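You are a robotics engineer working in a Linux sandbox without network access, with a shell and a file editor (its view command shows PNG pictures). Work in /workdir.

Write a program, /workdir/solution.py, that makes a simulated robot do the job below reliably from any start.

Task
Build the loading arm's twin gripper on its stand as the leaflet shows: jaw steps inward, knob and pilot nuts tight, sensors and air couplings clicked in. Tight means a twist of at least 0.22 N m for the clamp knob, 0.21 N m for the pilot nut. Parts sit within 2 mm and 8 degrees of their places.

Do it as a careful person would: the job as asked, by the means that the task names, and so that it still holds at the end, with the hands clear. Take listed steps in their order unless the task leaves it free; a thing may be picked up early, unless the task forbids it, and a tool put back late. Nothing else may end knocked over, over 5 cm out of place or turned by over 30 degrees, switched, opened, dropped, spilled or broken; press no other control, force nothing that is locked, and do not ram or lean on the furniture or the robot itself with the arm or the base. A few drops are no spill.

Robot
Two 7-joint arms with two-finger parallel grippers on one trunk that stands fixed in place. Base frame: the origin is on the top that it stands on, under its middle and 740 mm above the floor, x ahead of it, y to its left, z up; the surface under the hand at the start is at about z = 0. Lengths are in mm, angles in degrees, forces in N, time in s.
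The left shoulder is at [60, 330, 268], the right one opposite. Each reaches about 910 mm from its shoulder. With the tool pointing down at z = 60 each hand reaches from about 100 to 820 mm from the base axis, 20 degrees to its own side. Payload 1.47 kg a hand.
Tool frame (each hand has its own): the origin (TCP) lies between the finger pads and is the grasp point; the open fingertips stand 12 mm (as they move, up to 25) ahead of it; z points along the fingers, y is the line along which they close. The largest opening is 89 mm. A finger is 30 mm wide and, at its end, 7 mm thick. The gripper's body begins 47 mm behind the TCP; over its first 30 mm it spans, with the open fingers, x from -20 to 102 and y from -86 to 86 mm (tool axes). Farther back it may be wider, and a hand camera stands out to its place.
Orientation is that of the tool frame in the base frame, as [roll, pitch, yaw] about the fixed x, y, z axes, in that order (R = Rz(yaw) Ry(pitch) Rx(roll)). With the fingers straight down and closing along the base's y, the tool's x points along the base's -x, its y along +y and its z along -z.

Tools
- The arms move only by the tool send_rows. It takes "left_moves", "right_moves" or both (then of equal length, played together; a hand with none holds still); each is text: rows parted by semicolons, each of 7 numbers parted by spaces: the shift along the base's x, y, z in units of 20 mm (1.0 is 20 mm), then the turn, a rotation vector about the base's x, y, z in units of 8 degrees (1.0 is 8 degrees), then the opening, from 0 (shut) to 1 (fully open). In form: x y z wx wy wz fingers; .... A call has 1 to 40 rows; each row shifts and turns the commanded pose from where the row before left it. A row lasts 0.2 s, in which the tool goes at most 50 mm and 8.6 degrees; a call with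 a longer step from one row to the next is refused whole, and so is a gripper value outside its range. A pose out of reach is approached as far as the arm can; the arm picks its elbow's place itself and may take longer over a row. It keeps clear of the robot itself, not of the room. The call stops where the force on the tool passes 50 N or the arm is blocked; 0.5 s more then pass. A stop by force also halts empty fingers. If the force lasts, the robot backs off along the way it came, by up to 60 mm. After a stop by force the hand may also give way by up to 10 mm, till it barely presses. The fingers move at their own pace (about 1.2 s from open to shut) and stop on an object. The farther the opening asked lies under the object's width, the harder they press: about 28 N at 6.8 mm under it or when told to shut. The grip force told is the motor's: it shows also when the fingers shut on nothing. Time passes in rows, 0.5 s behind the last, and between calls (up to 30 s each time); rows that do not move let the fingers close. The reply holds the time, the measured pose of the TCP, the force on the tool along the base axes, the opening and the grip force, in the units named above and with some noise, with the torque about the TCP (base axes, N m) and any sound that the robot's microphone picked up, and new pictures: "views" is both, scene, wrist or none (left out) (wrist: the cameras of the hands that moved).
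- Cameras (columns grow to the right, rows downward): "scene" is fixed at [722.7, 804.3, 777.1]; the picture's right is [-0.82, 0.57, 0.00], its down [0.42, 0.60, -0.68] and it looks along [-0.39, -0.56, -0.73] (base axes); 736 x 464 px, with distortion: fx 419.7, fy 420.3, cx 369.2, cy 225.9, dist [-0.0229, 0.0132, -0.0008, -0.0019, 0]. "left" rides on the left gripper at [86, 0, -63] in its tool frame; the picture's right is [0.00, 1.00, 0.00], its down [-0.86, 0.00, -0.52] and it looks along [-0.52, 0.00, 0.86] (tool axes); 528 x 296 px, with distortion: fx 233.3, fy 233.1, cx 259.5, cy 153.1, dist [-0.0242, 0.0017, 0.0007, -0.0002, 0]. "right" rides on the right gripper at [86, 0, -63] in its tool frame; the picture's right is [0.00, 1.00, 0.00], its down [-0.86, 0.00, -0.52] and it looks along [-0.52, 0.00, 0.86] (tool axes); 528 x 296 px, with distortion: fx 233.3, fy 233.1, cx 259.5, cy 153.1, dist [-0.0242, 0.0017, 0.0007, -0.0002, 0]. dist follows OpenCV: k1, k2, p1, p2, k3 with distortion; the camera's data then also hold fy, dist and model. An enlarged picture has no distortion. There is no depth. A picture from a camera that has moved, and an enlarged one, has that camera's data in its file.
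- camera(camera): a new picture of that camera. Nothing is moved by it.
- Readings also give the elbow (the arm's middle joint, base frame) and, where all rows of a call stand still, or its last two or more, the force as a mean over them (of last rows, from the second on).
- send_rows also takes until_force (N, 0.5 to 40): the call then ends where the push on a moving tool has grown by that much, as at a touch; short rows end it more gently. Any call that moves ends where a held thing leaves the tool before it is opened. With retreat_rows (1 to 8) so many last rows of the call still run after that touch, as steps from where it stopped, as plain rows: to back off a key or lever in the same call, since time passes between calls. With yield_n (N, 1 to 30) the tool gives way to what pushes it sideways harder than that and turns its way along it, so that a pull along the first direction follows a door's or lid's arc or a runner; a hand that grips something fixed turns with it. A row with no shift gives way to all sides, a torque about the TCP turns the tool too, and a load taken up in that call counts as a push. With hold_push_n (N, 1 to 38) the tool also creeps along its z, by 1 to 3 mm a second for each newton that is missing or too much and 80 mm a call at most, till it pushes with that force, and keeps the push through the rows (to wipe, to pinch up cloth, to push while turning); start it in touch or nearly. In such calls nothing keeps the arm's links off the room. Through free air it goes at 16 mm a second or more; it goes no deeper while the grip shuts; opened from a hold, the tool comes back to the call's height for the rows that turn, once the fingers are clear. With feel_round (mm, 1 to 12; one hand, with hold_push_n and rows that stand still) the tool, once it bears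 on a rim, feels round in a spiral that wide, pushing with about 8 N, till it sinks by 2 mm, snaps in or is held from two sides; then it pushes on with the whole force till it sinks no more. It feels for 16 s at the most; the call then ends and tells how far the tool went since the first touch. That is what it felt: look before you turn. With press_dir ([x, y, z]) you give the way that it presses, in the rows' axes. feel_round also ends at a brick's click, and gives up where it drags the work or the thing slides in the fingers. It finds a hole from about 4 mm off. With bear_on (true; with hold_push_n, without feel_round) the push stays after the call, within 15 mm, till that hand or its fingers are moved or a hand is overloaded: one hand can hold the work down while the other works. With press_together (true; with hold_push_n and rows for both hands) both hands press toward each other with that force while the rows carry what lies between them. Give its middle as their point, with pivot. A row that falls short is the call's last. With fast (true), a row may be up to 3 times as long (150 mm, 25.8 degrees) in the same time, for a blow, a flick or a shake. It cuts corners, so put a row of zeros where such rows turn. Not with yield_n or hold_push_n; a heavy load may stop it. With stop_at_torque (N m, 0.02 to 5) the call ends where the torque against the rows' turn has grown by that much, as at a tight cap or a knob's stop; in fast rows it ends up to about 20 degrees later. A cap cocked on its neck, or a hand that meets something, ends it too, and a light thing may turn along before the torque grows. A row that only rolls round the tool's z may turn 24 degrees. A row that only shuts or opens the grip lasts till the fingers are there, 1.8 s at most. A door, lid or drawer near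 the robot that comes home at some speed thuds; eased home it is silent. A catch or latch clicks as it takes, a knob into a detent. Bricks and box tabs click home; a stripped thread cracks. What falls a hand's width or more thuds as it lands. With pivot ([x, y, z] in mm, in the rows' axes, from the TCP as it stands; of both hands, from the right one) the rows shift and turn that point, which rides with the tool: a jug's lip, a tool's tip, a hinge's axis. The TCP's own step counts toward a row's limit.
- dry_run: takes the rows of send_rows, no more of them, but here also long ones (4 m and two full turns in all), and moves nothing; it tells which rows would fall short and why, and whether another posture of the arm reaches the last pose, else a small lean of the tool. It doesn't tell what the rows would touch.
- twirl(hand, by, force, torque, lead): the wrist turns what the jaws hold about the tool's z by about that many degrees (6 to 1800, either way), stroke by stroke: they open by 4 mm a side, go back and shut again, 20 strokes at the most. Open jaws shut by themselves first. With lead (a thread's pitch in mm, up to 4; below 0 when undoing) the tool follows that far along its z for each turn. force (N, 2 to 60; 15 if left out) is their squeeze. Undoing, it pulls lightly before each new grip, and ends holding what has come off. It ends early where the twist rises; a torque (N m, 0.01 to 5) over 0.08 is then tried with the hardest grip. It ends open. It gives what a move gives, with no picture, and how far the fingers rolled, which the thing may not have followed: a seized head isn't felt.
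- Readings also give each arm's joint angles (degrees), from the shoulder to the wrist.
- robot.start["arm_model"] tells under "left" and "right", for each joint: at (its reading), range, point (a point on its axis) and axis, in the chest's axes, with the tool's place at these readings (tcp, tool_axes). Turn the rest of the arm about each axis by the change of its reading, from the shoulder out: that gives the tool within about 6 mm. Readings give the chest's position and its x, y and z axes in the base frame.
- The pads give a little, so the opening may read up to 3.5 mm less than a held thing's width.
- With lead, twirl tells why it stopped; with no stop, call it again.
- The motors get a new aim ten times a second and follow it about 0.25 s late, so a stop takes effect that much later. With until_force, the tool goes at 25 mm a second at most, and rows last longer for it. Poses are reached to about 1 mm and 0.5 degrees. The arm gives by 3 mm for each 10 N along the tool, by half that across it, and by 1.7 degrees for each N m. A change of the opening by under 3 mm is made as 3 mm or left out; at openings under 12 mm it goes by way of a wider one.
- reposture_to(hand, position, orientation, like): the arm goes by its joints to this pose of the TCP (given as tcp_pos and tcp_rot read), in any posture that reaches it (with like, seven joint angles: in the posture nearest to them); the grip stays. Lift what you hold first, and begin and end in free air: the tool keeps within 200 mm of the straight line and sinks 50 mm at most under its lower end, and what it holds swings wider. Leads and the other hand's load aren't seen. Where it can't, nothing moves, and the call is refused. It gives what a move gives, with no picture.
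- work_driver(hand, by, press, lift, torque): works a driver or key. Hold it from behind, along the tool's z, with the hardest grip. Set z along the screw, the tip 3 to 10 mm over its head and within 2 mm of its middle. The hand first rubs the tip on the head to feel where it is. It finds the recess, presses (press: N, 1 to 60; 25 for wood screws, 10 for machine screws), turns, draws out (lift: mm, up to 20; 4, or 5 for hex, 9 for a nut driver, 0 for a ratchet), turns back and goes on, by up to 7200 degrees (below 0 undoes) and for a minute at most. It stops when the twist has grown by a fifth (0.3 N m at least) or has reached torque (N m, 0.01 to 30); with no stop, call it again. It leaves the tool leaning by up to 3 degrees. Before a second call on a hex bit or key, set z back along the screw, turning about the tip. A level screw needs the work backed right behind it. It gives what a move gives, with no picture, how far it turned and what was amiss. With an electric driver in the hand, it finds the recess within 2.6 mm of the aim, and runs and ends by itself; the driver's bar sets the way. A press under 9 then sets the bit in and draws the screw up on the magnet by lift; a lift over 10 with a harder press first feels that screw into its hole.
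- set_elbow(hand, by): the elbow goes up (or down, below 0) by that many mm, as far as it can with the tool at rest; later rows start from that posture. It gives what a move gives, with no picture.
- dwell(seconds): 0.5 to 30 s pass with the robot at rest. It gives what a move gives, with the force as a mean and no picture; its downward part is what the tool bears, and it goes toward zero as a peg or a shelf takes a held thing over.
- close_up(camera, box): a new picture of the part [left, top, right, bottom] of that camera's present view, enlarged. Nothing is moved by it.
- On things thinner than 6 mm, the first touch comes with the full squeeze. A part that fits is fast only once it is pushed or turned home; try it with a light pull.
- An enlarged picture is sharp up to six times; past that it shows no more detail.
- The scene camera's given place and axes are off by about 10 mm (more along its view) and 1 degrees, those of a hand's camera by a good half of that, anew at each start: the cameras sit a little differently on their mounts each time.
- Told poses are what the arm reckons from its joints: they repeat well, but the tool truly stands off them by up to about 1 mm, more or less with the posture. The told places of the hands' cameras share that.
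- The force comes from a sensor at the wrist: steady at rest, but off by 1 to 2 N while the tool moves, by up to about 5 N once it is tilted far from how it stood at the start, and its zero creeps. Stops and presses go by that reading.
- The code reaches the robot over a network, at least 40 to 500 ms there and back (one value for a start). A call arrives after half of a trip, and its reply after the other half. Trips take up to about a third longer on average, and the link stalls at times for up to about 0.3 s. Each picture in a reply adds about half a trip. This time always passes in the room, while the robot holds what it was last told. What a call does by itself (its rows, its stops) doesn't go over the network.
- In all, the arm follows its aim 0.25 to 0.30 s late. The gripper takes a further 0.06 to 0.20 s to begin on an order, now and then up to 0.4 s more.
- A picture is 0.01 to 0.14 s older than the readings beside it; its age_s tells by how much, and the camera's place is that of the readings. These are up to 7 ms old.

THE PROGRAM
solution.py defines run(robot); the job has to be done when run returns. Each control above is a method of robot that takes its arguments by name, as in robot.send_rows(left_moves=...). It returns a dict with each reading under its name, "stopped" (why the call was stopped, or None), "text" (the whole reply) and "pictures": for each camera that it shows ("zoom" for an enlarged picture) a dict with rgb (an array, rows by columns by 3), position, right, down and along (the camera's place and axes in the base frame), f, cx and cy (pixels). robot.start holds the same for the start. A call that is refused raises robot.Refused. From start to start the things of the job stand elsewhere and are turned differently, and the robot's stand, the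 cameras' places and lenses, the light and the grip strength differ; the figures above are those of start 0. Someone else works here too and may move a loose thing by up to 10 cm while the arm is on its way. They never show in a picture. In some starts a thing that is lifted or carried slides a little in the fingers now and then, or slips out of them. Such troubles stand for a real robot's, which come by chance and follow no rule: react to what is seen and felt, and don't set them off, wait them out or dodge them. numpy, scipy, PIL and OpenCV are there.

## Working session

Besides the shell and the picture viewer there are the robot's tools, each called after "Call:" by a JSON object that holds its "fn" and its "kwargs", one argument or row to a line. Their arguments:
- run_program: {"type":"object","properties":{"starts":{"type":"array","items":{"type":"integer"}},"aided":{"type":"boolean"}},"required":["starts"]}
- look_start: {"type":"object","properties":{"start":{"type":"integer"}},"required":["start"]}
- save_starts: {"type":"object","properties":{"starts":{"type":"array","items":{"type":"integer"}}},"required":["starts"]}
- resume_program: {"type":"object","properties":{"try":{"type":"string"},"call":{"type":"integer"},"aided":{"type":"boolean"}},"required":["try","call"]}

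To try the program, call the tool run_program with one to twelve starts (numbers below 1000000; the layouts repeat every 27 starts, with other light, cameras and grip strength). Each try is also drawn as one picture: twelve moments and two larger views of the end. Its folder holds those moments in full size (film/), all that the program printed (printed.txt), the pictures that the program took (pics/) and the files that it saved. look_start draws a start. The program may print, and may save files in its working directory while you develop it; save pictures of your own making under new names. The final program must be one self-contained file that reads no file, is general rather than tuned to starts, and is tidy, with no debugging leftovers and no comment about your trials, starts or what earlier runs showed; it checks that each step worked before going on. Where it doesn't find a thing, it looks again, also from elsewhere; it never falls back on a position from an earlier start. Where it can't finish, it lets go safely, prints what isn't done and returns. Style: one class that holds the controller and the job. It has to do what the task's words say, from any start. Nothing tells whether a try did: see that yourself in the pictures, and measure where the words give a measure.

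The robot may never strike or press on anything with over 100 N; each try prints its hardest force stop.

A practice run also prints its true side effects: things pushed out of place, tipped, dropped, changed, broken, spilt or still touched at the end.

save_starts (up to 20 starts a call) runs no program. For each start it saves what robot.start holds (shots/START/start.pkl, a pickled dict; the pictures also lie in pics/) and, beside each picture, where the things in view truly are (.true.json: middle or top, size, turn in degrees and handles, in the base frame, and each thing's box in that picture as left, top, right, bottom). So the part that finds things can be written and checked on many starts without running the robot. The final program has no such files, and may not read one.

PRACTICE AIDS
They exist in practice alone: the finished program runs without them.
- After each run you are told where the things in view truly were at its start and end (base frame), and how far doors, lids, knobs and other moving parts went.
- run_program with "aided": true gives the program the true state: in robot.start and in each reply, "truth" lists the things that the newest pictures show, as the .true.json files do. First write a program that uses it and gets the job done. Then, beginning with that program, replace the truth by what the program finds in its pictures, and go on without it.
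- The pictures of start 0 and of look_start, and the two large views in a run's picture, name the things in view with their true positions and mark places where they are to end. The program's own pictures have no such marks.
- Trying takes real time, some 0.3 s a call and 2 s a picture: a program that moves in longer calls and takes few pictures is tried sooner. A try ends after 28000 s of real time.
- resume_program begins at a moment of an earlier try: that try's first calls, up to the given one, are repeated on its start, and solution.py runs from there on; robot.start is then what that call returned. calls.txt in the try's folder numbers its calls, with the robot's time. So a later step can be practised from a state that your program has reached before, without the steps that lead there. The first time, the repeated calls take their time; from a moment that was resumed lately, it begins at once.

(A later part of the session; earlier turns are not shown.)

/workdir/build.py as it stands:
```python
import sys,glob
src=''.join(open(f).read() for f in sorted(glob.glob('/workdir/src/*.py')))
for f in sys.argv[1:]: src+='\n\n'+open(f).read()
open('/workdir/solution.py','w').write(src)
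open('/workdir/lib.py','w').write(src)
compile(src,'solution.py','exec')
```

```bash
cd /workdir; cat src/c_arm.py src/f_plan.py
```

```text
# ---------------------------------------------------------------- the robot

HANDS = ('left', 'right')
SHOULDERS = {'left': np.array([60.0, 330.0, 268.0]), 'right': np.array([60.0, -330.0, 268.0])}
UPPER_ARM, FOREARM = np.hypot(52.5, 293.0), np.hypot(77.5, 342.5)
WRIST_OFFSET, HAND_LENGTH = 76.0, 247.0
FULL_OPENING = 89.0
DOWNWARD = frame(roll=180)
CAMERA_MOUNT = frame(86, 0, -63, pitch=-31.1) @ frame(yaw=90)
TRUNK = [post(56, 0, 70, 'grey'), block(-250, 64, -32, 32, 65, 140, 'black'),
         block(-400, -40, -40, 40, 100, 500, 'black')]


def other(hand):
    return HANDS[hand == 'left']


def posture(hand, pose):
    """Joint angles, elbow and wrist for a tool pose with the elbow up; None if out of easy reach."""
    shoulder, along = SHOULDERS[hand], pose[:3, 2]
    offset = (pose[:3, 3] - shoulder) * [1, 1, 0]
    for _ in range(6):
        offset = unit(offset - along * (offset @ along))
        wrist = pose[:3, 3] - HAND_LENGTH * along - WRIST_OFFSET * offset - shoulder
        span = np.linalg.norm(wrist)
        reach = np.clip(span, 140, UPPER_ARM + FOREARM - 8)
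        outward = unit(wrist * [1, 1, 0])
        slope = np.arctan2(wrist @ outward, wrist[2])
        upper = slope - np.arccos((UPPER_ARM ** 2 + reach ** 2 - FOREARM ** 2) / (2 * UPPER_ARM * reach))
        lower = slope + np.arccos((FOREARM ** 2 + reach ** 2 - UPPER_ARM ** 2) / (2 * FOREARM * reach))
        lower += np.arctan2(77.5, 342.5)
        forearm = np.sin(lower) * outward + np.cos(lower) * UP
        offset = offset + unit(forearm - along * (forearm @ along))
    offset = unit(offset)
    if span != reach or wrist @ outward < 70:
        return None
    hinge, across = unit(np.cross(forearm, along)), np.cross(UP, outward)
    sense = 1 if hand == 'right' else -1
    lift = upper - np.arctan2(52.5, 293.0)
    joints = np.degrees([sense * np.arctan2(outward[1], outward[0]), lift, 0, lower - lift,
                         sense * np.arctan2(np.cross(across, hinge) @ forearm, across @ hinge),
                         np.arccos(forearm @ along),
                         sense * np.arctan2(np.cross(offset, pose[:3, 0]) @ along, offset @ pose[:3, 0])])
    if (np.abs(joints) > [165, 105, 1, 178, 110, 165, 163]).any() or joints[5] < 12:
        return None
    return joints, shoulder + UPPER_ARM * (np.sin(upper) * outward + np.cos(upper) * UP), shoulder + wrist


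def arm_terms(hand, pose, wrist_angle):
    """A tool pose as bearing, radius, height, lean and roll, all relative to the arm's base."""
    offset = pose[:3, 3] - SHOULDERS[hand] * [1, 1, 0]
    bearing = heading(offset)
    relative = turn([0, 0, -bearing]) @ pose[:3, :3] @ DOWNWARD[:3, :3]
    lean = unit(np.cross(UP, relative[:, 2])) * tilt(relative)
    roll = heading((turn(-lean) @ relative)[:, 0])
    expected = wrist_angle * (1 if hand == 'left' else -1)
    return np.array([bearing, np.hypot(*offset[:2]), offset[2], *lean[:2], expected + wrapped(roll - expected)])


def arm_pose(hand, terms):
    bearing, radius, height, lean_x, lean_y, roll = terms
    return (frame(*SHOULDERS[hand][:2], yaw=bearing) @ pose_of([radius, 0, height], turn([lean_x, lean_y, 0]))
            @ frame(yaw=roll) @ DOWNWARD)


def fingertip(opening):
    """How far the fingertips stand ahead of the tool's origin."""
    return np.sqrt(55.0 ** 2 - (opening / 2 - 9) ** 2) - 30.0


def finger_solids(opening):
    """Pads, plates and backings of both fingers as the hand's camera sees them."""
    tip, inner = fingertip(opening) - 2, opening / 2
    return [solid for side in (frame(), frame(yaw=180)) for solid in (
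        block(-14.6, 14.6, inner, inner + 2.4, tip - 36.8, tip - 0.3, 'black', side),
        block(-14.6, 14.6, inner + 2.4, inner + 7.5, tip - 37.8, tip, 'black', side),
        block(-8.7, 8.7, inner + 7.5, inner + 13.3, tip - 40, tip - 10.5, 'black', side))]


def knuckle_solids(opening):
    tip, inner = fingertip(opening), opening / 2
    return [block(-15, 15, inner - 2, inner + 24, tip - 70, tip - 39, 'black', side)
            for side in (frame(), frame(yaw=180))]


@functools.lru_cache(maxsize=None)
def hand_balls(opening):
    """The hand as balls (x, y, z, radius) in the tool's frame."""
    tip, inner = fingertip(opening), opening / 2
    knuckle = np.interp(opening, [13, 36, 62, 89], [52, 62, 72, 80]), np.interp(opening, [13, 89], [-46, -72])
    balls = []
    for side in (-1, 1):
        balls += [(x, side * (inner + y), tip - z, 1) for x in np.linspace(-14, 14, 6)
                  for y in (1, 6) for z in (1, 7, 14, 22, 30, 38)]
        balls += [(x, side * (inner + 9), tip - z, 3.5) for x in (-6, 0, 6) for z in (13, 20, 28, 36)]
        balls += [(x, side * (inner + 8), tip - 47, 8) for x in (-8, 8)]
        balls += [(0, side * (inner + 8 + s * (knuckle[0] - inner - 8)), tip - 47 + s * (knuckle[1] - tip + 47), 8)
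                  for s in (0.33, 0.67, 1)]
    balls += [(x, y, -58, 11) for x in (-10, 10) for y in np.linspace(-42, 42, 8)]
    balls += [(0, y, z, r) for z, r in ((-80, 28), (-110, 33), (-140, 38)) for y in (-24, 0, 24)]
    balls += [(-42, y, z, 17) for y in (-8, 8) for z in (-95, -110)]
    balls += [(92, 0, -79, 23), (70, 0, -100, 10), (52, 0, -112, 10), (0, 0, -175, 56), (0, 0, -230, 55)]
    return np.array(balls, float)


def swept_balls(first, last):
    """The hand as balls while its fingers go from one opening to another."""
    openings = np.linspace(first, last, int(abs(last - first) / 18) + 2)
    return np.unique(np.vstack([hand_balls(round(opening)) for opening in openings]), axis=0)


def arm_balls(hand, elbow, wrist):
    shoulder = SHOULDERS[hand]
    return np.array([(*(shoulder + elbow) / 2, 75), (*elbow, 75), (*(2 * elbow + wrist) / 3, 70),
                     (*(elbow + 2 * wrist) / 3, 65), (*wrist, 65)])


def swung_elbows(hand, elbow, wrist):
    """The elbow as balls where it may drift to on a way: the more the arm is folded, the farther."""
    axis, upper = unit(wrist - SHOULDERS[hand]), elbow - SHOULDERS[hand]
    sine, lever = min(0.57 * np.hypot(*upper[:2]) / UPPER_ARM / np.hypot(*axis[:2]), 0.7), upper - axis * (upper @ axis)
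    sunk = elbow - lever * (1 - np.sqrt(1 - sine ** 2))
    return np.array([(*sunk + side * sine * np.cross(axis, lever), 70) for side in (-1, 1)])


def arm_base(hand):
    x, y = SHOULDERS[hand][:2]
    return [post(64, 0, 12, 'white', x, y), post(47, 12, 340, 'white', x, y),
            block(x - 95, x - 40, y - 30, y + 30, 20, 65, 'white')]


# The room round each arm's base that the robot keeps the hands out of.
KEEP_OUT = {hand: bounds([post(63, 0, 115, 'white', x + 15, y), post(74, 115, 345, 'white', x, y)]
                         + arm_base(hand), frame()) for hand, (x, y, _) in SHOULDERS.items()}


def rows(start, poses, opening):
    """The text of the rows that lead from start through poses."""
    steps = [np.r_[(b[:3, 3] - a[:3, 3]) / 20, turn_vector(b[:3, :3] @ a[:3, :3].T) / 8, opening / FULL_OPENING]
             for a, b in zip([start] + poses, poses)]
    return ';'.join(' '.join(f'{value:.5f}' for value in step) for step in steps)


def sweep(hand, start, end):
    """Poses on the way between two sets of arm terms, a row apart."""
    poses = [arm_pose(hand, start + (end - start) * i / 4) for i in range(5)]
    shift, angle = 4 * np.max([gap(a, b) for a, b in zip(poses, poses[1:])], axis=0)
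    count = int(np.ceil(max(shift / 42, (angle + abs(end[0] - start[0]) / 3) / 7.5) - 0.01))
    return [arm_pose(hand, start + (end - start) * (i + 1) / count) for i in range(count)]


def clearance(hand, pose, balls, boxes):
    """The least gap between the arm, with balls on its tool, and bounding shapes; below 0 out of reach."""
    near = np.vstack([boxes[distances(boxes, pose[None, :3, 3])[:, 0] < 330], KEEP_OUT[hand]])
    room, found = (distances(near, place(pose, balls[:, :3])) - balls[:, 3]).min(), posture(hand, pose)
    if found is None:
        return min(room, -1.0)
    links = np.vstack([arm_balls(hand, *found[1:]), swung_elbows(hand, *found[1:])])
    return min(room, (distances(boxes, links[:, :3]) - links[:, 3]).min())


def detours(first, last):
    """Corners, in arm terms, of ways between two poses: the plain and low ways first, then random ones."""
    def over(end, height):
        return np.r_[end[:2], max(end[2], height), end[3:]]

    yield [first, last]
    low, high = sorted([first[2], last[2]])
    for height in (low, high, high + 30, high + 70, high + 120, high + 200, high + 280, high + 360):
        for widest, upright in ((900, 1), (600, 1), (480, 0), (360, 0), (250, 0), (175, 0)):
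            tops = [over(end, min(height, end[2] + widest / 4)) for end in (first, last)]
            inner = [np.r_[end[0], np.clip(end[1], 240, widest), max(end[2], height), upright * end[3:5], end[5]]
                     for end in (first, last)]
            yield [first, tops[0], *inner, tops[1], last]
    random = np.random.default_rng(0)
    for _ in range(250):
        inner = first + np.sort(random.random((2, 6)), axis=0) * (last - first)
        inner[:, 1:3] = random.uniform([150, 100], [600, max(380, high + 300)], (2, 2))
        inner[:, 3:5] *= random.integers(2)
        ends = np.array([first, last])
        ends[:, :2] += random.uniform(-1, 1, (2, 2)) * [9, 70] * random.integers(2, size=(2, 1))
        ends[:, 2] += random.uniform(0, 80, 2)
        yield [first, ends[0], *inner, ends[1], last]


def routes(hand, start, wrist_angle, goal, balls, boxes):
    """Free ways from start to goal, as poses a row apart; first those with room to spare."""
    rooms = [clearance(hand, pose, balls, boxes) for pose in (start, goal)]
    if rooms[1] < 0:
        return

    def free(pose):
        wanted = min(room - 1 + 0.15 * max(gap(pose, end)[0] - 40, 0) for room, end in zip(rooms, (start, goal)))
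        return clearance(hand, pose, balls, boxes) >= min(margin, wanted)

    first, last = arm_terms(hand, start, wrist_angle), arm_terms(hand, goal, posture(hand, goal)[0][6])
    for margin, corners in itertools.product((14, 6), detours(first, last)):
        if all(free(arm_pose(hand, corner)) for corner in corners[1:-1]):
            legs = [leg for leg in (sweep(hand, a, b) for a, b in zip(corners, corners[1:])) if leg]
            poses = [pose for leg in legs for pose in leg]
            halves = (blend(a, b, 0.5) for a, b in zip([start] + poses, poses))
            if all(map(free, poses[::3])) and all(map(free, poses)) and all(map(free, halves)):
                yield [pose for leg in legs for pose in leg + leg[-1:]] or [goal]


def vantage(point, yaw, lean, distance):
    """The tool's pose from which its camera sees a point; a lean lifts the camera's side."""
    rotation = (frame(yaw=yaw, pitch=-lean) @ DOWNWARD)[:3, :3]
    return pose_of(point - rotation @ place(CAMERA_MOUNT, distance * unit(np.array([0, -0.18, 1]))), rotation)


# ---------------------------------------------------------------- the leaflet's steps and the ways to hold a part

# Each part and its seat in the stand's frame, in the leaflet's order.
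STEPS = ([('bar', frame(z=BAR_SEAT)), ('knob', frame(z=BAR_TOP))]
         + [('body', frame(rod, 0, BAR_TOP)) for rod in RODS]
         + [('piston', frame(rod, 0, 52.2)) for rod in RODS]
         + [('jaw', frame(rod, 0, 65.5, yaw=slot) @ frame(25.15)) for rod in RODS for slot in SLOTS]
         + [('cover', frame(rod, 0, 75.8)) for rod in RODS]
         + [('nut', frame(rod, 0, 100)) for rod in RODS]
         + [('coupling', frame(x, -SOCKET_Y, 30)) for x in (-SOCKET_X, SOCKET_X)]
         + [('sensor', frame(x, SOCKET_Y, 30)) for x in (-SOCKET_X, SOCKET_X)])
SCREWS, PLUGS = ('knob', 'nut'), ('coupling', 'sensor')

# How far over its seat a part first meets what guides it, and how far the tool may lean there.
ENTRY = {'bar': 28, 'knob': 16, 'body': 74, 'piston': 62, 'jaw': 10, 'cover': 38, 'nut': 14,
         'coupling': 10, 'sensor': 10}
SEAT_LEAN = {'bar': 12, 'coupling': 42, 'sensor': 42}
SLIDE_LIMIT = {'bar': 26, 'knob': 1.5, 'nut': 1.5, 'jaw': 1.5}     # the turn in the fingers that a lean can make up for
STANDOFF = 62.0             # the height from which a hand looks at a part before it takes it
HOVER = 22.0                # and over the entry, from which it looks at the seat

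# Where the pads can take a part: the point between them, the tool's turn there, the width, and what it costs.
ACROSS, ALONG, UPRIGHT = frame(roll=180), frame(roll=180, yaw=90), frame(roll=90)
HOLDS = {
    'bar': [((0, 0, 12), ACROSS, 58, 0)] + [((x, 0, 6), frame(roll=180 + skew), 58 + bool(skew), 25 + 2 * abs(skew))
                                            for x in (-31, 31) for skew in (0, -10, 10, -17, 17)],
    'knob': [((0, 0, 21), ACROSS, 35, 0), ((0, 0, 16), UPRIGHT, 32, 40)],
    'body': [((0, 7, 27), ALONG, 58, 0)],
    'piston': [((0, 0, 36), ACROSS, 16, 0), ((0, 0, 11), ACROSS, 21, 20), ((0, 0, 22.5), UPRIGHT, 45, 40)],
    'jaw': [((8, 0, 21.5), ACROSS, 12, 0), ((0, 0, 6.5), ALONG, 26, 20), ((10, 0, 14.4), UPRIGHT, 29, 40),
            ((4, 0, 13), ACROSS, 12, 15), ((0, 0, 17.5), ACROSS, 12, 35)]
    + [((10.2, y, 26), ALONG, 5.5, 30) for y in (-2.5, 2.5)]
    + [((0, 0, 6.5), frame(roll=180, yaw=side * skew), width, 45)
       for skew, width in ((18, 19), (36, 25), (54, 28), (72, 28)) for side in (-1, 1)],
    'cover': [((0, 0, 19), ACROSS, 26, 0), ((0, 0, 2.3), ACROSS, 48, 20)],
    'nut': [((0, 0, 12), ACROSS, 27, 0), ((0, 0, 17), ACROSS, 27, 15), ((0, 0, 6), ACROSS, 27, 15),
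            ((0, 0, 11), UPRIGHT, 22, 40)],
    'coupling': [((0, 0, 28), ACROSS, 13, 0), ((0, 0, 12.5), ACROSS, 16, 30), ((0, 0, 19), UPRIGHT, 38, 40)],
    'sensor': [((0, 0, 32), ACROSS, 13, 0), ((0, 0, 12), ACROSS, 16, 30), ((0, 0, 21.8), UPRIGHT, 44, 40)],
}
# Where that point can lie on a pad: across it, back from its tip, and what that costs.
PAD_SPOTS = [(0, 9, 0), (0, 5.5, 6), (0, 4, 12)] + [
    (side * across, depth, cost) for side in (-1, 1) for across, depth, cost in ((9, 6, 10), (11, 4, 16), (12, 3, 26))]


def spins(kind):
    """The turns about its own axis that leave a part as it is."""
    count = {'bar': 1, 'jaw': 1, 'body': 3}.get(kind, 24)
    return np.array([frame(yaw=360 * i / count) for i in range(count)])


@functools.lru_cache(maxsize=None)
def grips(kind):
    """The ways to hold a kind of part: the tool's pose in the part's frame, the width and a cost."""
    found, boxes = [], bounds(MODELS[kind], frame())
    is_round = len(spins(kind)) > 3
    for point, closing, width, hold_cost in HOLDS[kind]:
        angles = (0, 5) if is_round and closing is UPRIGHT else range(0, 360, 10)
        flips = (0,) if is_round and closing is ACROSS else (0, 180)
        tip, bulk = fingertip(width), hand_balls(width)[hand_balls(width)[:, 3] > 1]
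        pads = [(x, side * (width / 2 + 1), tip - z) for x in range(-15, 16, 3) for z in range(0, 38, 3)
                for side in (-1, 1)]
        for flip, angle, (across, depth, cost) in itertools.product(flips, angles, PAD_SPOTS):
            if kind in SCREWS and closing is ACROSS and across and not angle:
                continue
            pose = frame(*point) @ closing @ frame(pitch=angle, yaw=flip) @ frame(across, 0, depth - tip)
            if ((distances(boxes, place(pose, bulk[:, :3])) - bulk[:, 3]).min() > 0
                    and not within(MODELS[kind], place(pose, pads)).any()):
                found.append(dict(pose=pose, width=width, cost=hold_cost + cost))
    return found


@functools.lru_cache(maxsize=None)
def part_points(kind):
    """Points spread through a part, to keep it clear of other things."""
    return np.vstack([place(solid['pose'], list(itertools.product(*(
        np.linspace(low, high, int((high - low) / 18) + 2) for low, high in zip(solid['low'], solid['high'])))))
        for solid in MODELS[kind] if solid['colour']])


def stance(hand, tool, width, rise, boxes, slants):
    """The cost of coming down to a pose, the opening to do it with and the pose to start from; or None."""
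    found = posture(hand, tool)
    if found is None:
        return None
    options, strain = [], (found[0][6] / 70) ** 2 + (found[0][4] / 40) ** 2
    sideways = unit(np.cross(UP, tool[:3, 1]))
    upward = np.cross(tool[:3, 1], sideways)
    for slack, cost in ((10, 0), (5, 8)):
        balls = np.vstack([hand_balls(width), hand_balls(width + slack)])
        below = min(clearance(hand, tool, balls, boxes), 7)
        for slant in slants if below > 0.7 else ():
            way = rise * (upward / upward[2] + slant * sideways)
            room = min(below, *(clearance(hand, frame(*share * way) @ tool, balls, boxes) for share in (0.25, 0.5, 1)))
            if room > 0.7:
                options.append(dict(tool=tool, over=frame(*way) @ tool, opening=width + slack,
                                    cost=cost + strain + 4 * (7 - room) + 15 * abs(slant)))
            if room > min(below - 1, 4):
                break
        if options and options[-1]['cost'] < strain + 12:
            break
    return min(options, key=lambda option: option['cost'], default=None)


def stances(hand, kind, pose, boxes, rise, steepest=66, skew=8, bias=lambda tool: 0, slants=(0,), choice=None):
    """How a hand can stand at a part: the least cost for each grip, and a function that ranks a grip's stances."""
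    choice = choice or grips(kind)
    widths = np.array([grip['width'] for grip in choice])
    tools = pose @ spins(kind) @ np.array([grip['pose'] for grip in choice])[:, None]
    lean = np.degrees(np.arccos(np.clip(-tools[..., 2, 2], -1, 1)))
    askew = np.degrees(np.arcsin(np.minimum(np.abs(tools[..., 2, 1]), 1)))
    usable = (lean <= steepest) & (askew < skew)
    for width in set(widths):
        these = usable & (widths == width)[:, None]
        balls = np.vstack([hand_balls(width), hand_balls(width + 5)])
        heights = tools[these][:, 2, :3] @ balls[:, :3].T + tools[these][:, 2, 3:]
        usable[these] = (heights - 1.25 * balls[:, 3]).min(1) > 0.9
    least = np.where(usable, lean ** 2 / 100 + askew * (1 if kind == 'bar' else 2), np.inf)

    @functools.lru_cache(maxsize=None)
    def ranked(number):
        options = []
        for tool, cost in zip(tools[number], least[number]):
            found = cost < np.inf and stance(hand, tool, choice[number]['width'], rise, boxes, slants)
            if found:
                options.append(dict(found, cost=cost + found['cost'] + bias(tool)))
        return sorted(options, key=lambda option: option['cost'])

    return least.min(1), ranked


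def cheapest(kind, start, end):
    """The best grip for taking a part from one set of stances to another, with its stances; or None."""
    costs = np.array([grip['cost'] for grip in grips(kind)])
    floor, found = costs + start[0] + end[0], []
    for number in np.argsort(floor):
        if len(found) == 5 or floor[number] >= min([np.inf] + [plan['cost'] for plan in found]):
            break
        if start[1](number) and end[1](number):
            take, puts = start[1](number)[0], end[1](number)
            found.append(dict(grip=number, take=take, puts=puts, cost=costs[number] + take['cost'] + puts[0]['cost']))
    return min(found, key=lambda plan: plan['cost'], default=None)


def moves(hand, kind, takes, way, spots, boxes):
    """Plans for taking a part and laying it down in a certain way at one of some spots."""
    for spot, yaw in itertools.product(spots, range(0, period(kind, *way), 30)):
        goal = rested(kind, frame(0, 0, 0, *way, yaw)[:3, :3], spot)
        puts = stances(hand, kind, goal, boxes, STANDOFF)
        if np.isinf(takes[0] + puts[0]).all():
            return
        plan = cheapest(kind, takes, puts)
        if plan:
            settles = way in TILTED.get(kind, ())
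            yield dict(plan, hand=hand, goal=rested(kind, frame(yaw=yaw)[:3, :3], spot) if settles else goal)


def ways_out(thing, boxes):
    """Level shifts that take a part into the open, the best first."""
    outline, found = place(thing['pose'], CORNERS[thing['kind']]) + 1.5 * UP, []
    for shift in (np.r_[polar(60, angle), 0] for angle in range(0, 360, 20)):
        rooms = [distances(boxes, outline + share * shift).min() for share in np.linspace(0, 1, 9)]
        if min(rooms) > min(rooms[0], 0.5) - 1:
            found.append((distances(boxes, (middle_of(thing) + shift) * [[1, 1, 0], [1, 1, 1]]).min(), shift))
    return [shift for _, shift in sorted(found, key=lambda entry: -entry[0])[:4]]


def presses(thing):
    """Tool poses in which the shut fingertips bear on a part from above, with their costs."""
    middle, face = middle_of(thing), np.array(list(itertools.product((-12, 0, 12), (-7, 0, 7), [fingertip(5)])))
    tops = {(x // 7, y // 7): np.array([x, y, z + 2])
            for x, y, z in sorted(place(thing['pose'], filling(thing['kind'])), key=lambda point: point[2])}
    for lean, yaw, roll in itertools.product((0, 12, 30, 50, 68), range(0, 360, 20), (0, 90, -90)):
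        rotation = (frame(pitch=-lean, yaw=yaw) @ frame(yaw=roll) @ DOWNWARD)[:3, :3]
        spots = face @ rotation.T
        for spot, top in itertools.product(spots[spots[:, 2] < spots[:, 2].min() + 5.5], tops.values()):
            if (lean or not roll) and (lean < 20 or spot[2] < spots[:, 2].min() + 1):
                off_centre = 2 * np.hypot(*(top - middle)[:2]) + np.linalg.norm(spot - spots[4]) / 2
                yield lean ** 2 / 100 + off_centre + middle[2] - top[2], pose_of(top - spot, rotation)


def drags(hand, thing, boxes, bias):
    """Plans for dragging a part into the open under the shut fingertips, the best first."""
    shifts, balls = ways_out(thing, boxes), hand_balls(5)
    near = boxes[distances(boxes, middle_of(thing)[None])[:, 0] < 30]
    for _, tool in sorted(presses(thing) if shifts else [], key=lambda entry: entry[0] + bias(entry[1])):
        if (distances(near, place(tool, balls[:, :3])) - balls[:, 3]).min(initial=np.inf) > 0.7:
            take = stance(hand, tool, 0, STANDOFF, boxes, (0, 0.6, -0.6))
            for shift in shifts if take else ():
                if all(clearance(hand, frame(*share * shift) @ tool, balls, boxes) > 0.7 for share in (0.15, 0.5, 1)):
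                    yield dict(hand=hand, thing=thing, take=take, shift=shift)


def ways_to_lay(kind, below=np.inf):
    """The ways to lay a part down that leave it tipped by less than an angle, the best first."""
    odd = sorted((upset(kind, frame(0, 0, 0, *way)), way) for way in RESTING[kind][1:])
    return RESTING[kind][:1] + TILTED.get(kind, []) + [way for angle, way in odd if angle < below]
```

```bash
cd /workdir; ./py build.py; grep -c "class Dev" solution.py; python3 -m py_compile solution.py && md5sum solution.py; cp -r src src_023; cp solution.py src_023/solution_023.py
```

```text
0
46bfb22ca32d53f27aa1be542140974e  solution.py
```

Call:
{"fn": "run_program", "kwargs": {
  "starts": [20,21,22,23,24,25,26,1001,2003,3010,4017,5009]
}}

```text
start 20: the program ran to its end; ended at 1862 s after 635 calls; force stops 0; side effects: none; picture: runs/023_start20/film.png
truly, at the start (base frame, mm): carrier bar middle [467.0, 170.0, 55.0], turned -135.0 degrees; gripper body middle [714.0, 414.0, 18.0], turned 58.0 degrees; wedge piston middle [441.0, 454.0, 23.0], turned -122.0 degrees; jaw cover middle [614.0, 347.0, 12.0], turned 0.0 degrees; stepped jaw middle [342.0, 12.0, 15.0], turned -146.0 degrees; stepped jaw middle [280.0, 349.0, 15.0], turned -147.0 degrees; stepped jaw middle [49.0, -70.0, 15.0], turned -51.0 degrees; gripper body middle [342.0, 430.0, 18.0], turned -27.0 degrees; wedge piston middle [509.0, 404.0, 23.0], turned 166.0 degrees; jaw cover middle [785.0, 320.0, 12.0], turned -54.0 degrees; stepped jaw middle [290.0, -26.0, 15.0], turned -94.0 degrees; stepped jaw middle [149.0, 118.0, 15.0], turned -118.0 degrees; stepped jaw middle [259.0, 77.0, 15.0], turned 41.0 degrees; clamp knob middle [230.0, -54.0, 16.0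], turned -136.0 degrees; pilot nut middle [369.0, -180.0, 11.0], turned -83.0 degrees; jaw sensor middle [161.0, -28.0, 7.0], turned -50.0 degrees
truly, at the end (base frame, mm): carrier bar middle [368.0, 269.0, 71.0], turned -135.0 degrees; gripper body middle [309.0, 211.0, 58.0], turned -15.0 degrees; wedge piston middle [308.0, 208.0, 75.0], turned -151.0 degrees; jaw cover middle [428.0, 329.0, 88.0], turned -29.0 degrees; stepped jaw middle [404.0, 322.0, 81.0], turned -164.0 degrees; stepped jaw middle [284.0, 202.0, 81.0], turned -165.0 degrees; stepped jaw middle [314.0, 232.0, 81.0], turned 75.0 degrees; gripper body middle [428.0, 332.0, 58.0], turned -15.0 degrees; wedge piston middle [428.0, 329.0, 75.0], turned -158.0 degrees; jaw cover middle [308.0, 208.0, 88.0], turned -54.0 degrees; stepped jaw middle [434.0, 354.0, 81.0], turned 75.0 degrees; stepped jaw middle [446.0, 311.0, 81.0], turned -44.0 degrees; stepped jaw middle [326.0, 191.0, 81.0], turned -45.0 degrees; clamp knob middle [368.0, 269.0, 56.0], turned 36.0 degrees; pilot nut middle [308.0, 208.0, 111.0], turned 29.0 degrees; jaw sensor middle [275.0, 154.0, 52.0], turned -34.0 degrees
Setback: the jaw has slid in the fingers.
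The twin gripper is built.

start 21: the program ran to its end; ended at 1052 s after 431 calls; force stops 0; side effects: none; picture: runs/023_start21/film.png
truly, at the start (base frame, mm): carrier bar middle [467.0, 99.0, 55.0], turned -135.0 degrees; gripper body middle [349.0, 531.0, 18.0], turned -169.0 degrees; wedge piston middle [642.0, 312.0, 23.0], turned 6.0 degrees; jaw cover middle [630.0, 497.0, 12.0], turned 56.0 degrees; stepped jaw middle [319.0, -199.0, 15.0], turned 4.0 degrees; stepped jaw middle [156.0, 97.0, 15.0], turned -169.0 degrees; stepped jaw middle [201.0, 215.0, 15.0], turned -55.0 degrees; gripper body middle [291.0, 345.0, 18.0], turned 174.0 degrees; wedge piston middle [730.0, 326.0, 23.0], turned -41.0 degrees; jaw cover middle [539.0, 399.0, 12.0], turned 35.0 degrees; stepped jaw middle [292.0, 45.0, 15.0], turned 104.0 degrees; stepped jaw middle [127.0, 163.0, 15.0], turned -4.0 degrees; stepped jaw middle [361.0, -187.0, 15.0], turned 129.0 degrees; clamp knob middle [330.0, -280.0, 16.0], turned 125.0 degrees; pilot nut middle [445.0, 175.0, 11.0], turned 92.0 degrees; jaw sensor middle [78.0, 200.0, 7.0], turned 125.0 degrees
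truly, at the end (base frame, mm): carrier bar middle [470.0, 100.0, 55.0], turned -136.0 degrees; gripper body middle [349.0, 531.0, 18.0], turned -169.0 degrees; wedge piston middle [642.0, 312.0, 23.0], turned 6.0 degrees; jaw cover middle [630.0, 497.0, 12.0], turned 56.0 degrees; stepped jaw middle [319.0, -199.0, 15.0], turned 4.0 degrees; stepped jaw middle [156.0, 97.0, 15.0], turned -169.0 degrees; stepped jaw middle [201.0, 215.0, 15.0], turned -55.0 degrees; gripper body middle [291.0, 345.0, 18.0], turned 174.0 degrees; wedge piston middle [730.0, 326.0, 23.0], turned -41.0 degrees; jaw cover middle [539.0, 399.0, 12.0], turned 35.0 degrees; stepped jaw middle [292.0, 45.0, 15.0], turned 104.0 degrees; stepped jaw middle [127.0, 163.0, 15.0], turned -4.0 degrees; stepped jaw middle [361.0, -187.0, 15.0], turned 129.0 degrees; clamp knob middle [330.0, -280.0, 16.0], turned 125.0 degrees; pilot nut middle [445.0, 175.0, 11.0], turned 92.0 degrees; jaw sensor middle [78.0, 200.0, 7.0], turned 125.0 degrees
Setback: the bar does not go home.
Setback: the bar does not go home.
Setback: the bar does not go home.
Setback: the bar does not go home.
Setback: the bar does not go home.
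Setback: the bar does not go home.
Setback: the bar does not go home.
Setback: the bar does not go home.
Setback: the bar does not go home.
Setback: the bar does not go home.
Not fitted: bar, knob, body, body, piston, piston, jaw, jaw, jaw, jaw, jaw, jaw, cover, cover, nut, nut, coupling, coupling, sensor, sensor.

start 22: the simulator could not run this start; take another

start 23: the simulator could not run this start; take another

start 24: the program ran to its end; ended at 2197 s after 776 calls; force stops 0; side effects: none; picture: runs/023_start24/film.png
truly, at the start (base frame, mm): carrier bar middle [467.0, 170.0, 55.0], turned -135.0 degrees; gripper body middle [247.0, 340.0, 18.0], turned -61.0 degrees; wedge piston middle [524.0, 530.0, 23.0], turned 151.0 degrees; jaw cover middle [438.0, 475.0, 12.0], turned 9.0 degrees; stepped jaw middle [417.0, 42.0, 15.0], turned -160.0 degrees; stepped jaw middle [129.0, 18.0, 15.0], turned 111.0 degrees; stepped jaw middle [67.0, 122.0, 15.0], turned 111.0 degrees; gripper body middle [652.0, 392.0, 18.0], turned 20.0 degrees; wedge piston middle [540.0, 433.0, 23.0], turned 179.0 degrees; jaw cover middle [741.0, 330.0, 12.0], turned -110.0 degrees; stepped jaw middle [364.0, -148.0, 15.0], turned 30.0 degrees; stepped jaw middle [170.0, 154.0, 15.0], turned 130.0 degrees; stepped jaw middle [371.0, -199.0, 15.0], turned 96.0 degrees; pilot nut middle [196.0, 103.0, 11.0], turned -95.0 degrees; air coupling middle [285.0, 76.0, 8.0], turned -135.0 degrees; jaw sensor middle [463.0, 253.0, 7.0], turned 81.0 degrees
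truly, at the end (base frame, mm): carrier bar middle [368.0, 268.0, 71.0], turned -135.0 degrees; gripper body middle [310.0, 207.0, 58.0], turned -135.0 degrees; wedge piston middle [308.0, 208.0, 75.0], turned 126.0 degrees; jaw cover middle [429.0, 328.0, 88.0], turned -33.0 degrees; stepped jaw middle [434.0, 353.0, 81.0], turned 74.0 degrees; stepped jaw middle [326.0, 191.0, 81.0], turned -45.0 degrees; stepped jaw middle [314.0, 232.0, 81.0], turned 75.0 degrees; gripper body middle [429.0, 331.0, 58.0], turned -15.0 degrees; wedge piston middle [428.0, 328.0, 75.0], turned -138.0 degrees; jaw cover middle [308.0, 208.0, 88.0], turned -111.0 degrees; stepped jaw middle [403.0, 322.0, 81.0], turned -165.0 degrees; stepped jaw middle [284.0, 202.0, 81.0], turned -165.0 degrees; stepped jaw middle [446.0, 311.0, 81.0], turned -45.0 degrees; clamp knob middle [368.0, 269.0, 56.0], turned -73.0 degrees; pilot nut middle [428.0, 328.0, 111.0], turned 56.0 degrees; jaw sensor middle [275.0, 155.0, 52.0], turned -34.0 degrees
Setback: the jaw has slid in the fingers.
Setback: the cover slipped out of the fingers.
Setback: the cover slipped out of the fingers.
Setback: the coupling slipped out of the fingers.
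The twin gripper is built.

start 25: the program ran to its end; ended at 1697 s after 548 calls; force stops 0; side effects: none; picture: runs/023_start25/film.png
truly, at the start (base frame, mm): carrier bar middle [467.0, 170.0, 55.0], turned -135.0 degrees; gripper body middle [768.0, 467.0, 18.0], turned -75.0 degrees; wedge piston middle [655.0, 383.0, 23.0], turned -35.0 degrees; jaw cover middle [589.0, 629.0, 12.0], turned -89.0 degrees; stepped jaw middle [273.0, 410.0, 15.0], turned 19.0 degrees; gripper body middle [422.0, 657.0, 18.0], turned -145.0 degrees; wedge piston middle [809.0, 234.0, 23.0], turned 45.0 degrees; jaw cover middle [747.0, 296.0, 12.0], turned 43.0 degrees; stepped jaw middle [351.0, -16.0, 15.0], turned -8.0 degrees; stepped jaw middle [141.0, 8.0, 15.0], turned -68.0 degrees; stepped jaw middle [327.0, 112.0, 15.0], turned 171.0 degrees; clamp knob middle [231.0, -68.0, 16.0], turned -92.0 degrees; pilot nut middle [330.0, -89.0, 11.0], turned 104.0 degrees; jaw sensor middle [408.0, -176.0, 7.0], turned -91.0 degrees; air coupling middle [372.0, 190.0, 11.0], turned -70.0 degrees; pilot nut middle [115.0, -174.0, 11.0], turned -148.0 degrees
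truly, at the end (base frame, mm): carrier bar middle [367.0, 269.0, 71.0], turned -135.0 degrees; gripper body middle [308.0, 211.0, 58.0], turned -15.0 degrees; wedge piston middle [428.0, 329.0, 75.0], turned -52.0 degrees; jaw cover middle [308.0, 208.0, 88.0], turned -89.0 degrees; stepped jaw middle [446.0, 311.0, 81.0], turned -45.0 degrees; stepped jaw middle [284.0, 202.0, 81.0], turned -165.0 degrees; stepped jaw middle [314.0, 232.0, 81.0], turned 74.0 degrees; gripper body middle [430.0, 327.0, 58.0], turned -135.0 degrees; jaw cover middle [428.0, 328.0, 88.0], turned 14.0 degrees; stepped jaw middle [325.0, 191.0, 81.0], turned -45.0 degrees; stepped jaw middle [435.0, 353.0, 81.0], turned 75.0 degrees; stepped jaw middle [404.0, 322.0, 81.0], turned -165.0 degrees; clamp knob middle [368.0, 269.0, 56.0], turned 85.0 degrees; pilot nut middle [428.0, 329.0, 111.0], turned -46.0 degrees; jaw sensor middle [481.0, 361.0, 52.0], turned -56.0 degrees; air coupling middle [460.0, 382.0, 49.0], turned 78.0 degrees
The twin gripper is built.

start 26: the program ran to its end; ended at 337 s after 268 calls; force stops 0; side effects: none; picture: runs/023_start26/film.png
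truly, at the start (base frame, mm): carrier bar middle [467.0, 170.0, 55.0], turned -135.0 degrees; gripper body middle [692.0, 607.0, 18.0], turned -147.0 degrees; wedge piston middle [729.0, 431.0, 23.0], turned -4.0 degrees; jaw cover middle [344.0, 494.0, 12.0], turned 134.0 degrees; stepped jaw middle [286.0, 392.0, 15.0], turned 50.0 degrees; stepped jaw middle [63.0, 57.0, 15.0], turned 85.0 degrees; stepped jaw middle [149.0, 65.0, 15.0], turned -101.0 degrees; gripper body middle [588.0, 354.0, 18.0], turned -36.0 degrees; wedge piston middle [518.0, 409.0, 23.0], turned 5.0 degrees; jaw cover middle [745.0, 290.0, 12.0], turned 5.0 degrees; stepped jaw middle [303.0, 354.0, 15.0], turned -102.0 degrees; stepped jaw middle [404.0, 14.0, 15.0], turned 115.0 degrees; stepped jaw middle [108.0, 212.0, 15.0], turned -36.0 degrees; clamp knob middle [328.0, -132.0, 16.0], turned -65.0 degrees; pilot nut middle [158.0, 264.0, 11.0], turned 75.0 degrees; jaw sensor middle [329.0, -20.0, 7.0], turned -96.0 degrees
truly, at the end (base frame, mm): carrier bar middle [467.0, 170.0, 55.0], turned -135.0 degrees; gripper body middle [692.0, 607.0, 18.0], turned -147.0 degrees; wedge piston middle [729.0, 431.0, 23.0], turned -4.0 degrees; jaw cover middle [344.0, 494.0, 12.0], turned 134.0 degrees; stepped jaw middle [286.0, 392.0, 15.0], turned 50.0 degrees; stepped jaw middle [63.0, 57.0, 15.0], turned 85.0 degrees; stepped jaw middle [149.0, 65.0, 15.0], turned -101.0 degrees; gripper body middle [588.0, 354.0, 18.0], turned -36.0 degrees; wedge piston middle [518.0, 409.0, 23.0], turned 5.0 degrees; jaw cover middle [745.0, 290.0, 12.0], turned 5.0 degrees; stepped jaw middle [303.0, 354.0, 15.0], turned -102.0 degrees; stepped jaw middle [404.0, 14.0, 15.0], turned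 115.0 degrees; stepped jaw middle [108.0, 212.0, 15.0], turned -36.0 degrees; clamp knob middle [328.0, -132.0, 16.0], turned -65.0 degrees; pilot nut middle [158.0, 264.0, 11.0], turned 75.0 degrees; jaw sensor middle [329.0, -20.0, 7.0], turned -96.0 degrees
Setback: the stand does not look as expected.
Setback: the stand does not look as expected.
Setback: the stand does not look as expected.
Setback: the stand does not look as expected.
Setback: the stand does not look as expected.
Setback: the stand does not look as expected.
Setback: the stand does not look as expected.
Setback: the stand does not look as expected.
Setback: the stand does not look as expected.
Setback: the stand does not look as expected.
Not fitted: bar, knob, body, body, piston, piston, jaw, jaw, jaw, jaw, jaw, jaw, cover, cover, nut, nut, coupling, coupling, sensor, sensor.

start 1001: the program ran to its end; ended at 1786 s after 641 calls; force stops 0; side effects: none; picture: runs/023_start1001/film.png
truly, at the start (base frame, mm): carrier bar middle [467.0, 170.0, 55.0], turned -135.0 degrees; gripper body middle [756.0, 409.0, 18.0], turned -168.0 degrees; wedge piston middle [378.0, 463.0, 23.0], turned -165.0 degrees; jaw cover middle [570.0, 395.0, 12.0], turned -57.0 degrees; stepped jaw middle [271.0, 320.0, 15.0], turned -56.0 degrees; stepped jaw middle [240.0, 378.0, 15.0], turned 66.0 degrees; gripper body middle [420.0, 534.0, 18.0], turned -118.0 degrees; wedge piston middle [360.0, 160.0, 23.0], turned 173.0 degrees; jaw cover middle [660.0, 347.0, 12.0], turned 85.0 degrees; stepped jaw middle [335.0, 363.0, 15.0], turned 157.0 degrees; stepped jaw middle [332.0, -42.0, 15.0], turned -156.0 degrees; stepped jaw middle [201.0, 270.0, 15.0], turned -178.0 degrees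; clamp knob middle [94.0, 80.0, 16.0], turned 35.0 degrees; pilot nut middle [201.0, -97.0, 11.0], turned 98.0 degrees; jaw sensor middle [201.0, 187.0, 7.0], turned 91.0 degrees; air coupling middle [303.0, -120.0, 8.0], turned -89.0 degrees
truly, at the end (base frame, mm): carrier bar middle [367.0, 269.0, 71.0], turned -135.0 degrees; gripper body middle [305.0, 208.0, 58.0], turned 105.0 degrees; wedge piston middle [308.0, 208.0, 75.0], turned 173.0 degrees; jaw cover middle [428.0, 328.0, 88.0], turned -87.0 degrees; stepped jaw middle [403.0, 322.0, 81.0], turned -165.0 degrees; stepped jaw middle [326.0, 190.0, 81.0], turned -45.0 degrees; stepped jaw middle [315.0, 233.0, 81.0], turned 75.0 degrees; gripper body middle [429.0, 327.0, 58.0], turned -134.0 degrees; wedge piston middle [428.0, 329.0, 75.0], turned -141.0 degrees; jaw cover middle [308.0, 208.0, 88.0], turned 85.0 degrees; stepped jaw middle [434.0, 353.0, 81.0], turned 76.0 degrees; stepped jaw middle [445.0, 311.0, 81.0], turned -45.0 degrees; stepped jaw middle [284.0, 202.0, 81.0], turned -165.0 degrees; clamp knob middle [368.0, 269.0, 56.0], turned -130.0 degrees; pilot nut middle [427.0, 329.0, 111.0], turned -22.0 degrees; jaw sensor middle [481.0, 361.0, 52.0], turned -11.0 degrees
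The twin gripper is built.

start 2003: the program ran to its end; ended at 1994 s after 649 calls; force stops 0; side effects: none; picture: runs/023_start2003/film.png
truly, at the start (base frame, mm): carrier bar middle [467.0, 170.0, 55.0], turned -135.0 degrees; gripper body middle [521.0, 390.0, 18.0], turned 144.0 degrees; wedge piston middle [683.0, 445.0, 23.0], turned 175.0 degrees; jaw cover middle [682.0, 323.0, 12.0], turned -109.0 degrees; stepped jaw middle [171.0, -1.0, 15.0], turned -49.0 degrees; stepped jaw middle [218.0, 301.0, 15.0], turned 153.0 degrees; stepped jaw middle [289.0, 53.0, 15.0], turned -48.0 degrees; gripper body middle [324.0, 425.0, 18.0], turned 87.0 degrees; wedge piston middle [591.0, 519.0, 23.0], turned -5.0 degrees; jaw cover middle [781.0, 265.0, 12.0], turned -29.0 degrees; stepped jaw middle [455.0, 233.0, 15.0], turned -140.0 degrees; stepped jaw middle [196.0, 345.0, 15.0], turned -18.0 degrees; stepped jaw middle [37.0, -73.0, 15.0], turned 165.0 degrees; clamp knob middle [325.0, 127.0, 16.0], turned 105.0 degrees; pilot nut middle [142.0, 279.0, 11.0], turned -20.0 degrees; jaw sensor middle [268.0, 367.0, 7.0], turned -129.0 degrees
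truly, at the end (base frame, mm): carrier bar middle [368.0, 269.0, 71.0], turned -135.0 degrees; gripper body middle [425.0, 328.0, 58.0], turned 105.0 degrees; wedge piston middle [428.0, 329.0, 75.0], turned -142.0 degrees; jaw cover middle [428.0, 328.0, 88.0], turned -139.0 degrees; stepped jaw middle [435.0, 353.0, 81.0], turned 75.0 degrees; stepped jaw middle [284.0, 202.0, 81.0], turned -165.0 degrees; stepped jaw middle [404.0, 323.0, 81.0], turned -165.0 degrees; gripper body middle [305.0, 208.0, 58.0], turned 105.0 degrees; wedge piston middle [308.0, 208.0, 75.0], turned -36.0 degrees; jaw cover middle [308.0, 208.0, 88.0], turned 31.0 degrees; stepped jaw middle [446.0, 311.0, 81.0], turned -45.0 degrees; stepped jaw middle [314.0, 232.0, 81.0], turned 75.0 degrees; stepped jaw middle [326.0, 191.0, 81.0], turned -45.0 degrees; clamp knob middle [368.0, 269.0, 56.0], turned -45.0 degrees; pilot nut middle [307.0, 208.0, 111.0], turned -146.0 degrees; jaw sensor middle [275.0, 155.0, 52.0], turned -56.0 degrees
Setback: the coupling has not clicked in.
The twin gripper is built.

start 3010: the program ran to its end; ended at 2587 s after 949 calls; force stops 0; side effects: none; picture: runs/023_start3010/film.png
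truly, at the start (base frame, mm): carrier bar middle [467.0, 99.0, 55.0], turned -135.0 degrees; gripper body middle [317.0, 314.0, 18.0], turned -123.0 degrees; wedge piston middle [450.0, 465.0, 23.0], turned -53.0 degrees; jaw cover middle [514.0, 502.0, 12.0], turned -40.0 degrees; stepped jaw middle [357.0, -207.0, 15.0], turned 147.0 degrees; stepped jaw middle [157.0, 198.0, 15.0], turned -20.0 degrees; stepped jaw middle [103.0, -2.0, 15.0], turned 37.0 degrees; gripper body middle [644.0, 475.0, 18.0], turned 172.0 degrees; wedge piston middle [481.0, 422.0, 23.0], turned 42.0 degrees; jaw cover middle [639.0, 283.0, 12.0], turned 133.0 degrees; stepped jaw middle [181.0, -33.0, 15.0], turned 93.0 degrees; stepped jaw middle [319.0, -81.0, 15.0], turned 140.0 degrees; stepped jaw middle [140.0, -124.0, 15.0], turned 111.0 degrees; clamp knob middle [163.0, 52.0, 16.0], turned 1.0 degrees; pilot nut middle [275.0, 3.0, 11.0], turned 144.0 degrees; jaw sensor middle [238.0, 241.0, 7.0], turned -49.0 degrees
truly, at the end (base frame, mm): carrier bar middle [368.0, 198.0, 71.0], turned -135.0 degrees; gripper body middle [430.0, 256.0, 58.0], turned -135.0 degrees; wedge piston middle [308.0, 137.0, 75.0], turned -81.0 degrees; jaw cover middle [309.0, 137.0, 88.0], turned -39.0 degrees; stepped jaw middle [404.0, 252.0, 81.0], turned -164.0 degrees; stepped jaw middle [314.0, 161.0, 81.0], turned 75.0 degrees; stepped jaw middle [283.0, 131.0, 81.0], turned -165.0 degrees; gripper body middle [305.0, 137.0, 58.0], turned 105.0 degrees; wedge piston middle [428.0, 258.0, 75.0], turned 71.0 degrees; jaw cover middle [429.0, 257.0, 88.0], turned 119.0 degrees; stepped jaw middle [434.0, 282.0, 81.0], turned 75.0 degrees; stepped jaw middle [446.0, 240.0, 81.0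], turned -45.0 degrees; stepped jaw middle [325.0, 119.0, 81.0], turned -45.0 degrees; clamp knob middle [368.0, 198.0, 56.0], turned -83.0 degrees; pilot nut middle [428.0, 258.0, 111.0], turned 67.0 degrees; jaw sensor middle [275.0, 84.0, 52.0], turned -56.0 degrees
Setback: the jaw slipped out of the fingers.
Setback: the nut slipped out of the fingers.
Setback: the nut slipped out of the fingers.
Setback: the nut slipped out of the fingers.
Setback: the nut slipped out of the fingers.
Setback: the coupling slipped out of the fingers.
The twin gripper is built.

start 4017: the program ran to its end; ended at 1815 s after 592 calls; force stops 0; side effects: none; picture: runs/023_start4017/film.png
truly, at the start (base frame, mm): carrier bar middle [467.0, 99.0, 55.0], turned -135.0 degrees; gripper body middle [349.0, 531.0, 18.0], turned -169.0 degrees; wedge piston middle [642.0, 312.0, 23.0], turned 6.0 degrees; jaw cover middle [630.0, 497.0, 12.0], turned 56.0 degrees; stepped jaw middle [319.0, -199.0, 15.0], turned 4.0 degrees; stepped jaw middle [156.0, 97.0, 15.0], turned -169.0 degrees; stepped jaw middle [201.0, 215.0, 15.0], turned -55.0 degrees; gripper body middle [291.0, 345.0, 18.0], turned 174.0 degrees; wedge piston middle [730.0, 326.0, 23.0], turned -41.0 degrees; jaw cover middle [539.0, 399.0, 12.0], turned 35.0 degrees; stepped jaw middle [292.0, 45.0, 15.0], turned 104.0 degrees; stepped jaw middle [127.0, 163.0, 15.0], turned -4.0 degrees; stepped jaw middle [361.0, -187.0, 15.0], turned 129.0 degrees; clamp knob middle [330.0, -280.0, 16.0], turned 125.0 degrees; pilot nut middle [445.0, 175.0, 11.0], turned 92.0 degrees; jaw sensor middle [78.0, 200.0, 7.0], turned 125.0 degrees
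truly, at the end (base frame, mm): carrier bar middle [368.0, 198.0, 71.0], turned -135.0 degrees; gripper body middle [306.0, 137.0, 58.0], turned 105.0 degrees; wedge piston middle [428.0, 258.0, 75.0], turned 37.0 degrees; jaw cover middle [308.0, 137.0, 88.0], turned 57.0 degrees; stepped jaw middle [404.0, 252.0, 81.0], turned -165.0 degrees; stepped jaw middle [434.0, 282.0, 81.0], turned 75.0 degrees; stepped jaw middle [315.0, 162.0, 81.0], turned 75.0 degrees; gripper body middle [425.0, 257.0, 58.0], turned 104.0 degrees; wedge piston middle [308.0, 137.0, 75.0], turned -68.0 degrees; jaw cover middle [428.0, 258.0, 88.0], turned 4.0 degrees; stepped jaw middle [445.0, 240.0, 81.0], turned -46.0 degrees; stepped jaw middle [284.0, 131.0, 81.0], turned -165.0 degrees; stepped jaw middle [326.0, 120.0, 81.0], turned -45.0 degrees; clamp knob middle [368.0, 198.0, 56.0], turned -28.0 degrees; pilot nut middle [428.0, 258.0, 111.0], turned -48.0 degrees; jaw sensor middle [275.0, 84.0, 52.0], turned -56.0 degrees
The twin gripper is built.

start 5009: the program ran to its end; ended at 2100 s after 821 calls; force stops 0; side effects: none; picture: runs/023_start5009/film.png
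truly, at the start (base frame, mm): carrier bar middle [467.0, -170.0, 55.0], turned -45.0 degrees; gripper body middle [222.0, -276.0, 18.0], turned 47.0 degrees; wedge piston middle [356.0, 73.0, 23.0], turned -149.0 degrees; jaw cover middle [166.0, 58.0, 12.0], turned 125.0 degrees; stepped jaw middle [646.0, -300.0, 15.0], turned -96.0 degrees; stepped jaw middle [262.0, -457.0, 15.0], turned -169.0 degrees; stepped jaw middle [792.0, -433.0, 15.0], turned 72.0 degrees; gripper body middle [67.0, -160.0, 18.0], turned 10.0 degrees; wedge piston middle [381.0, 4.0, 23.0], turned 39.0 degrees; jaw cover middle [209.0, -73.0, 12.0], turned -28.0 degrees; stepped jaw middle [333.0, -145.0, 15.0], turned -10.0 degrees; stepped jaw middle [220.0, -399.0, 15.0], turned 101.0 degrees; stepped jaw middle [626.0, -230.0, 15.0], turned 92.0 degrees; clamp knob middle [756.0, -350.0, 16.0], turned -162.0 degrees; pilot nut middle [484.0, -99.0, 11.0], turned 29.0 degrees; jaw sensor middle [545.0, -453.0, 7.0], turned 52.0 degrees
truly, at the end (base frame, mm): carrier bar middle [368.0, -269.0, 71.0], turned -45.0 degrees; gripper body middle [426.0, -328.0, 58.0], turned 75.0 degrees; wedge piston middle [308.0, -208.0, 75.0], turned -172.0 degrees; jaw cover middle [429.0, -329.0, 88.0], turned 124.0 degrees; stepped jaw middle [314.0, -232.0, 81.0], turned -75.0 degrees; stepped jaw middle [284.0, -202.0, 81.0], turned 165.0 degrees; stepped jaw middle [404.0, -322.0, 81.0], turned 165.0 degrees; gripper body middle [309.0, -207.0, 58.0], turned -45.0 degrees; wedge piston middle [429.0, -329.0, 75.0], turned 23.0 degrees; jaw cover middle [308.0, -208.0, 88.0], turned -72.0 degrees; stepped jaw middle [325.0, -191.0, 81.0], turned 45.0 degrees; stepped jaw middle [435.0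, -353.0, 81.0], turned -74.0 degrees; stepped jaw middle [446.0, -311.0, 81.0], turned 45.0 degrees; clamp knob middle [368.0, -269.0, 56.0], turned 19.0 degrees; pilot nut middle [428.0, -328.0, 111.0], turned -142.0 degrees; jaw sensor middle [275.0, -155.0, 52.0], turned 34.0 degrees
Setback: the jaw slipped out of the fingers.
Setback: the jaw slipped out of the fingers.
Setback: the coupling slipped out of the fingers.
Setback: the coupling slipped out of the fingers.
The twin gripper is built.
```

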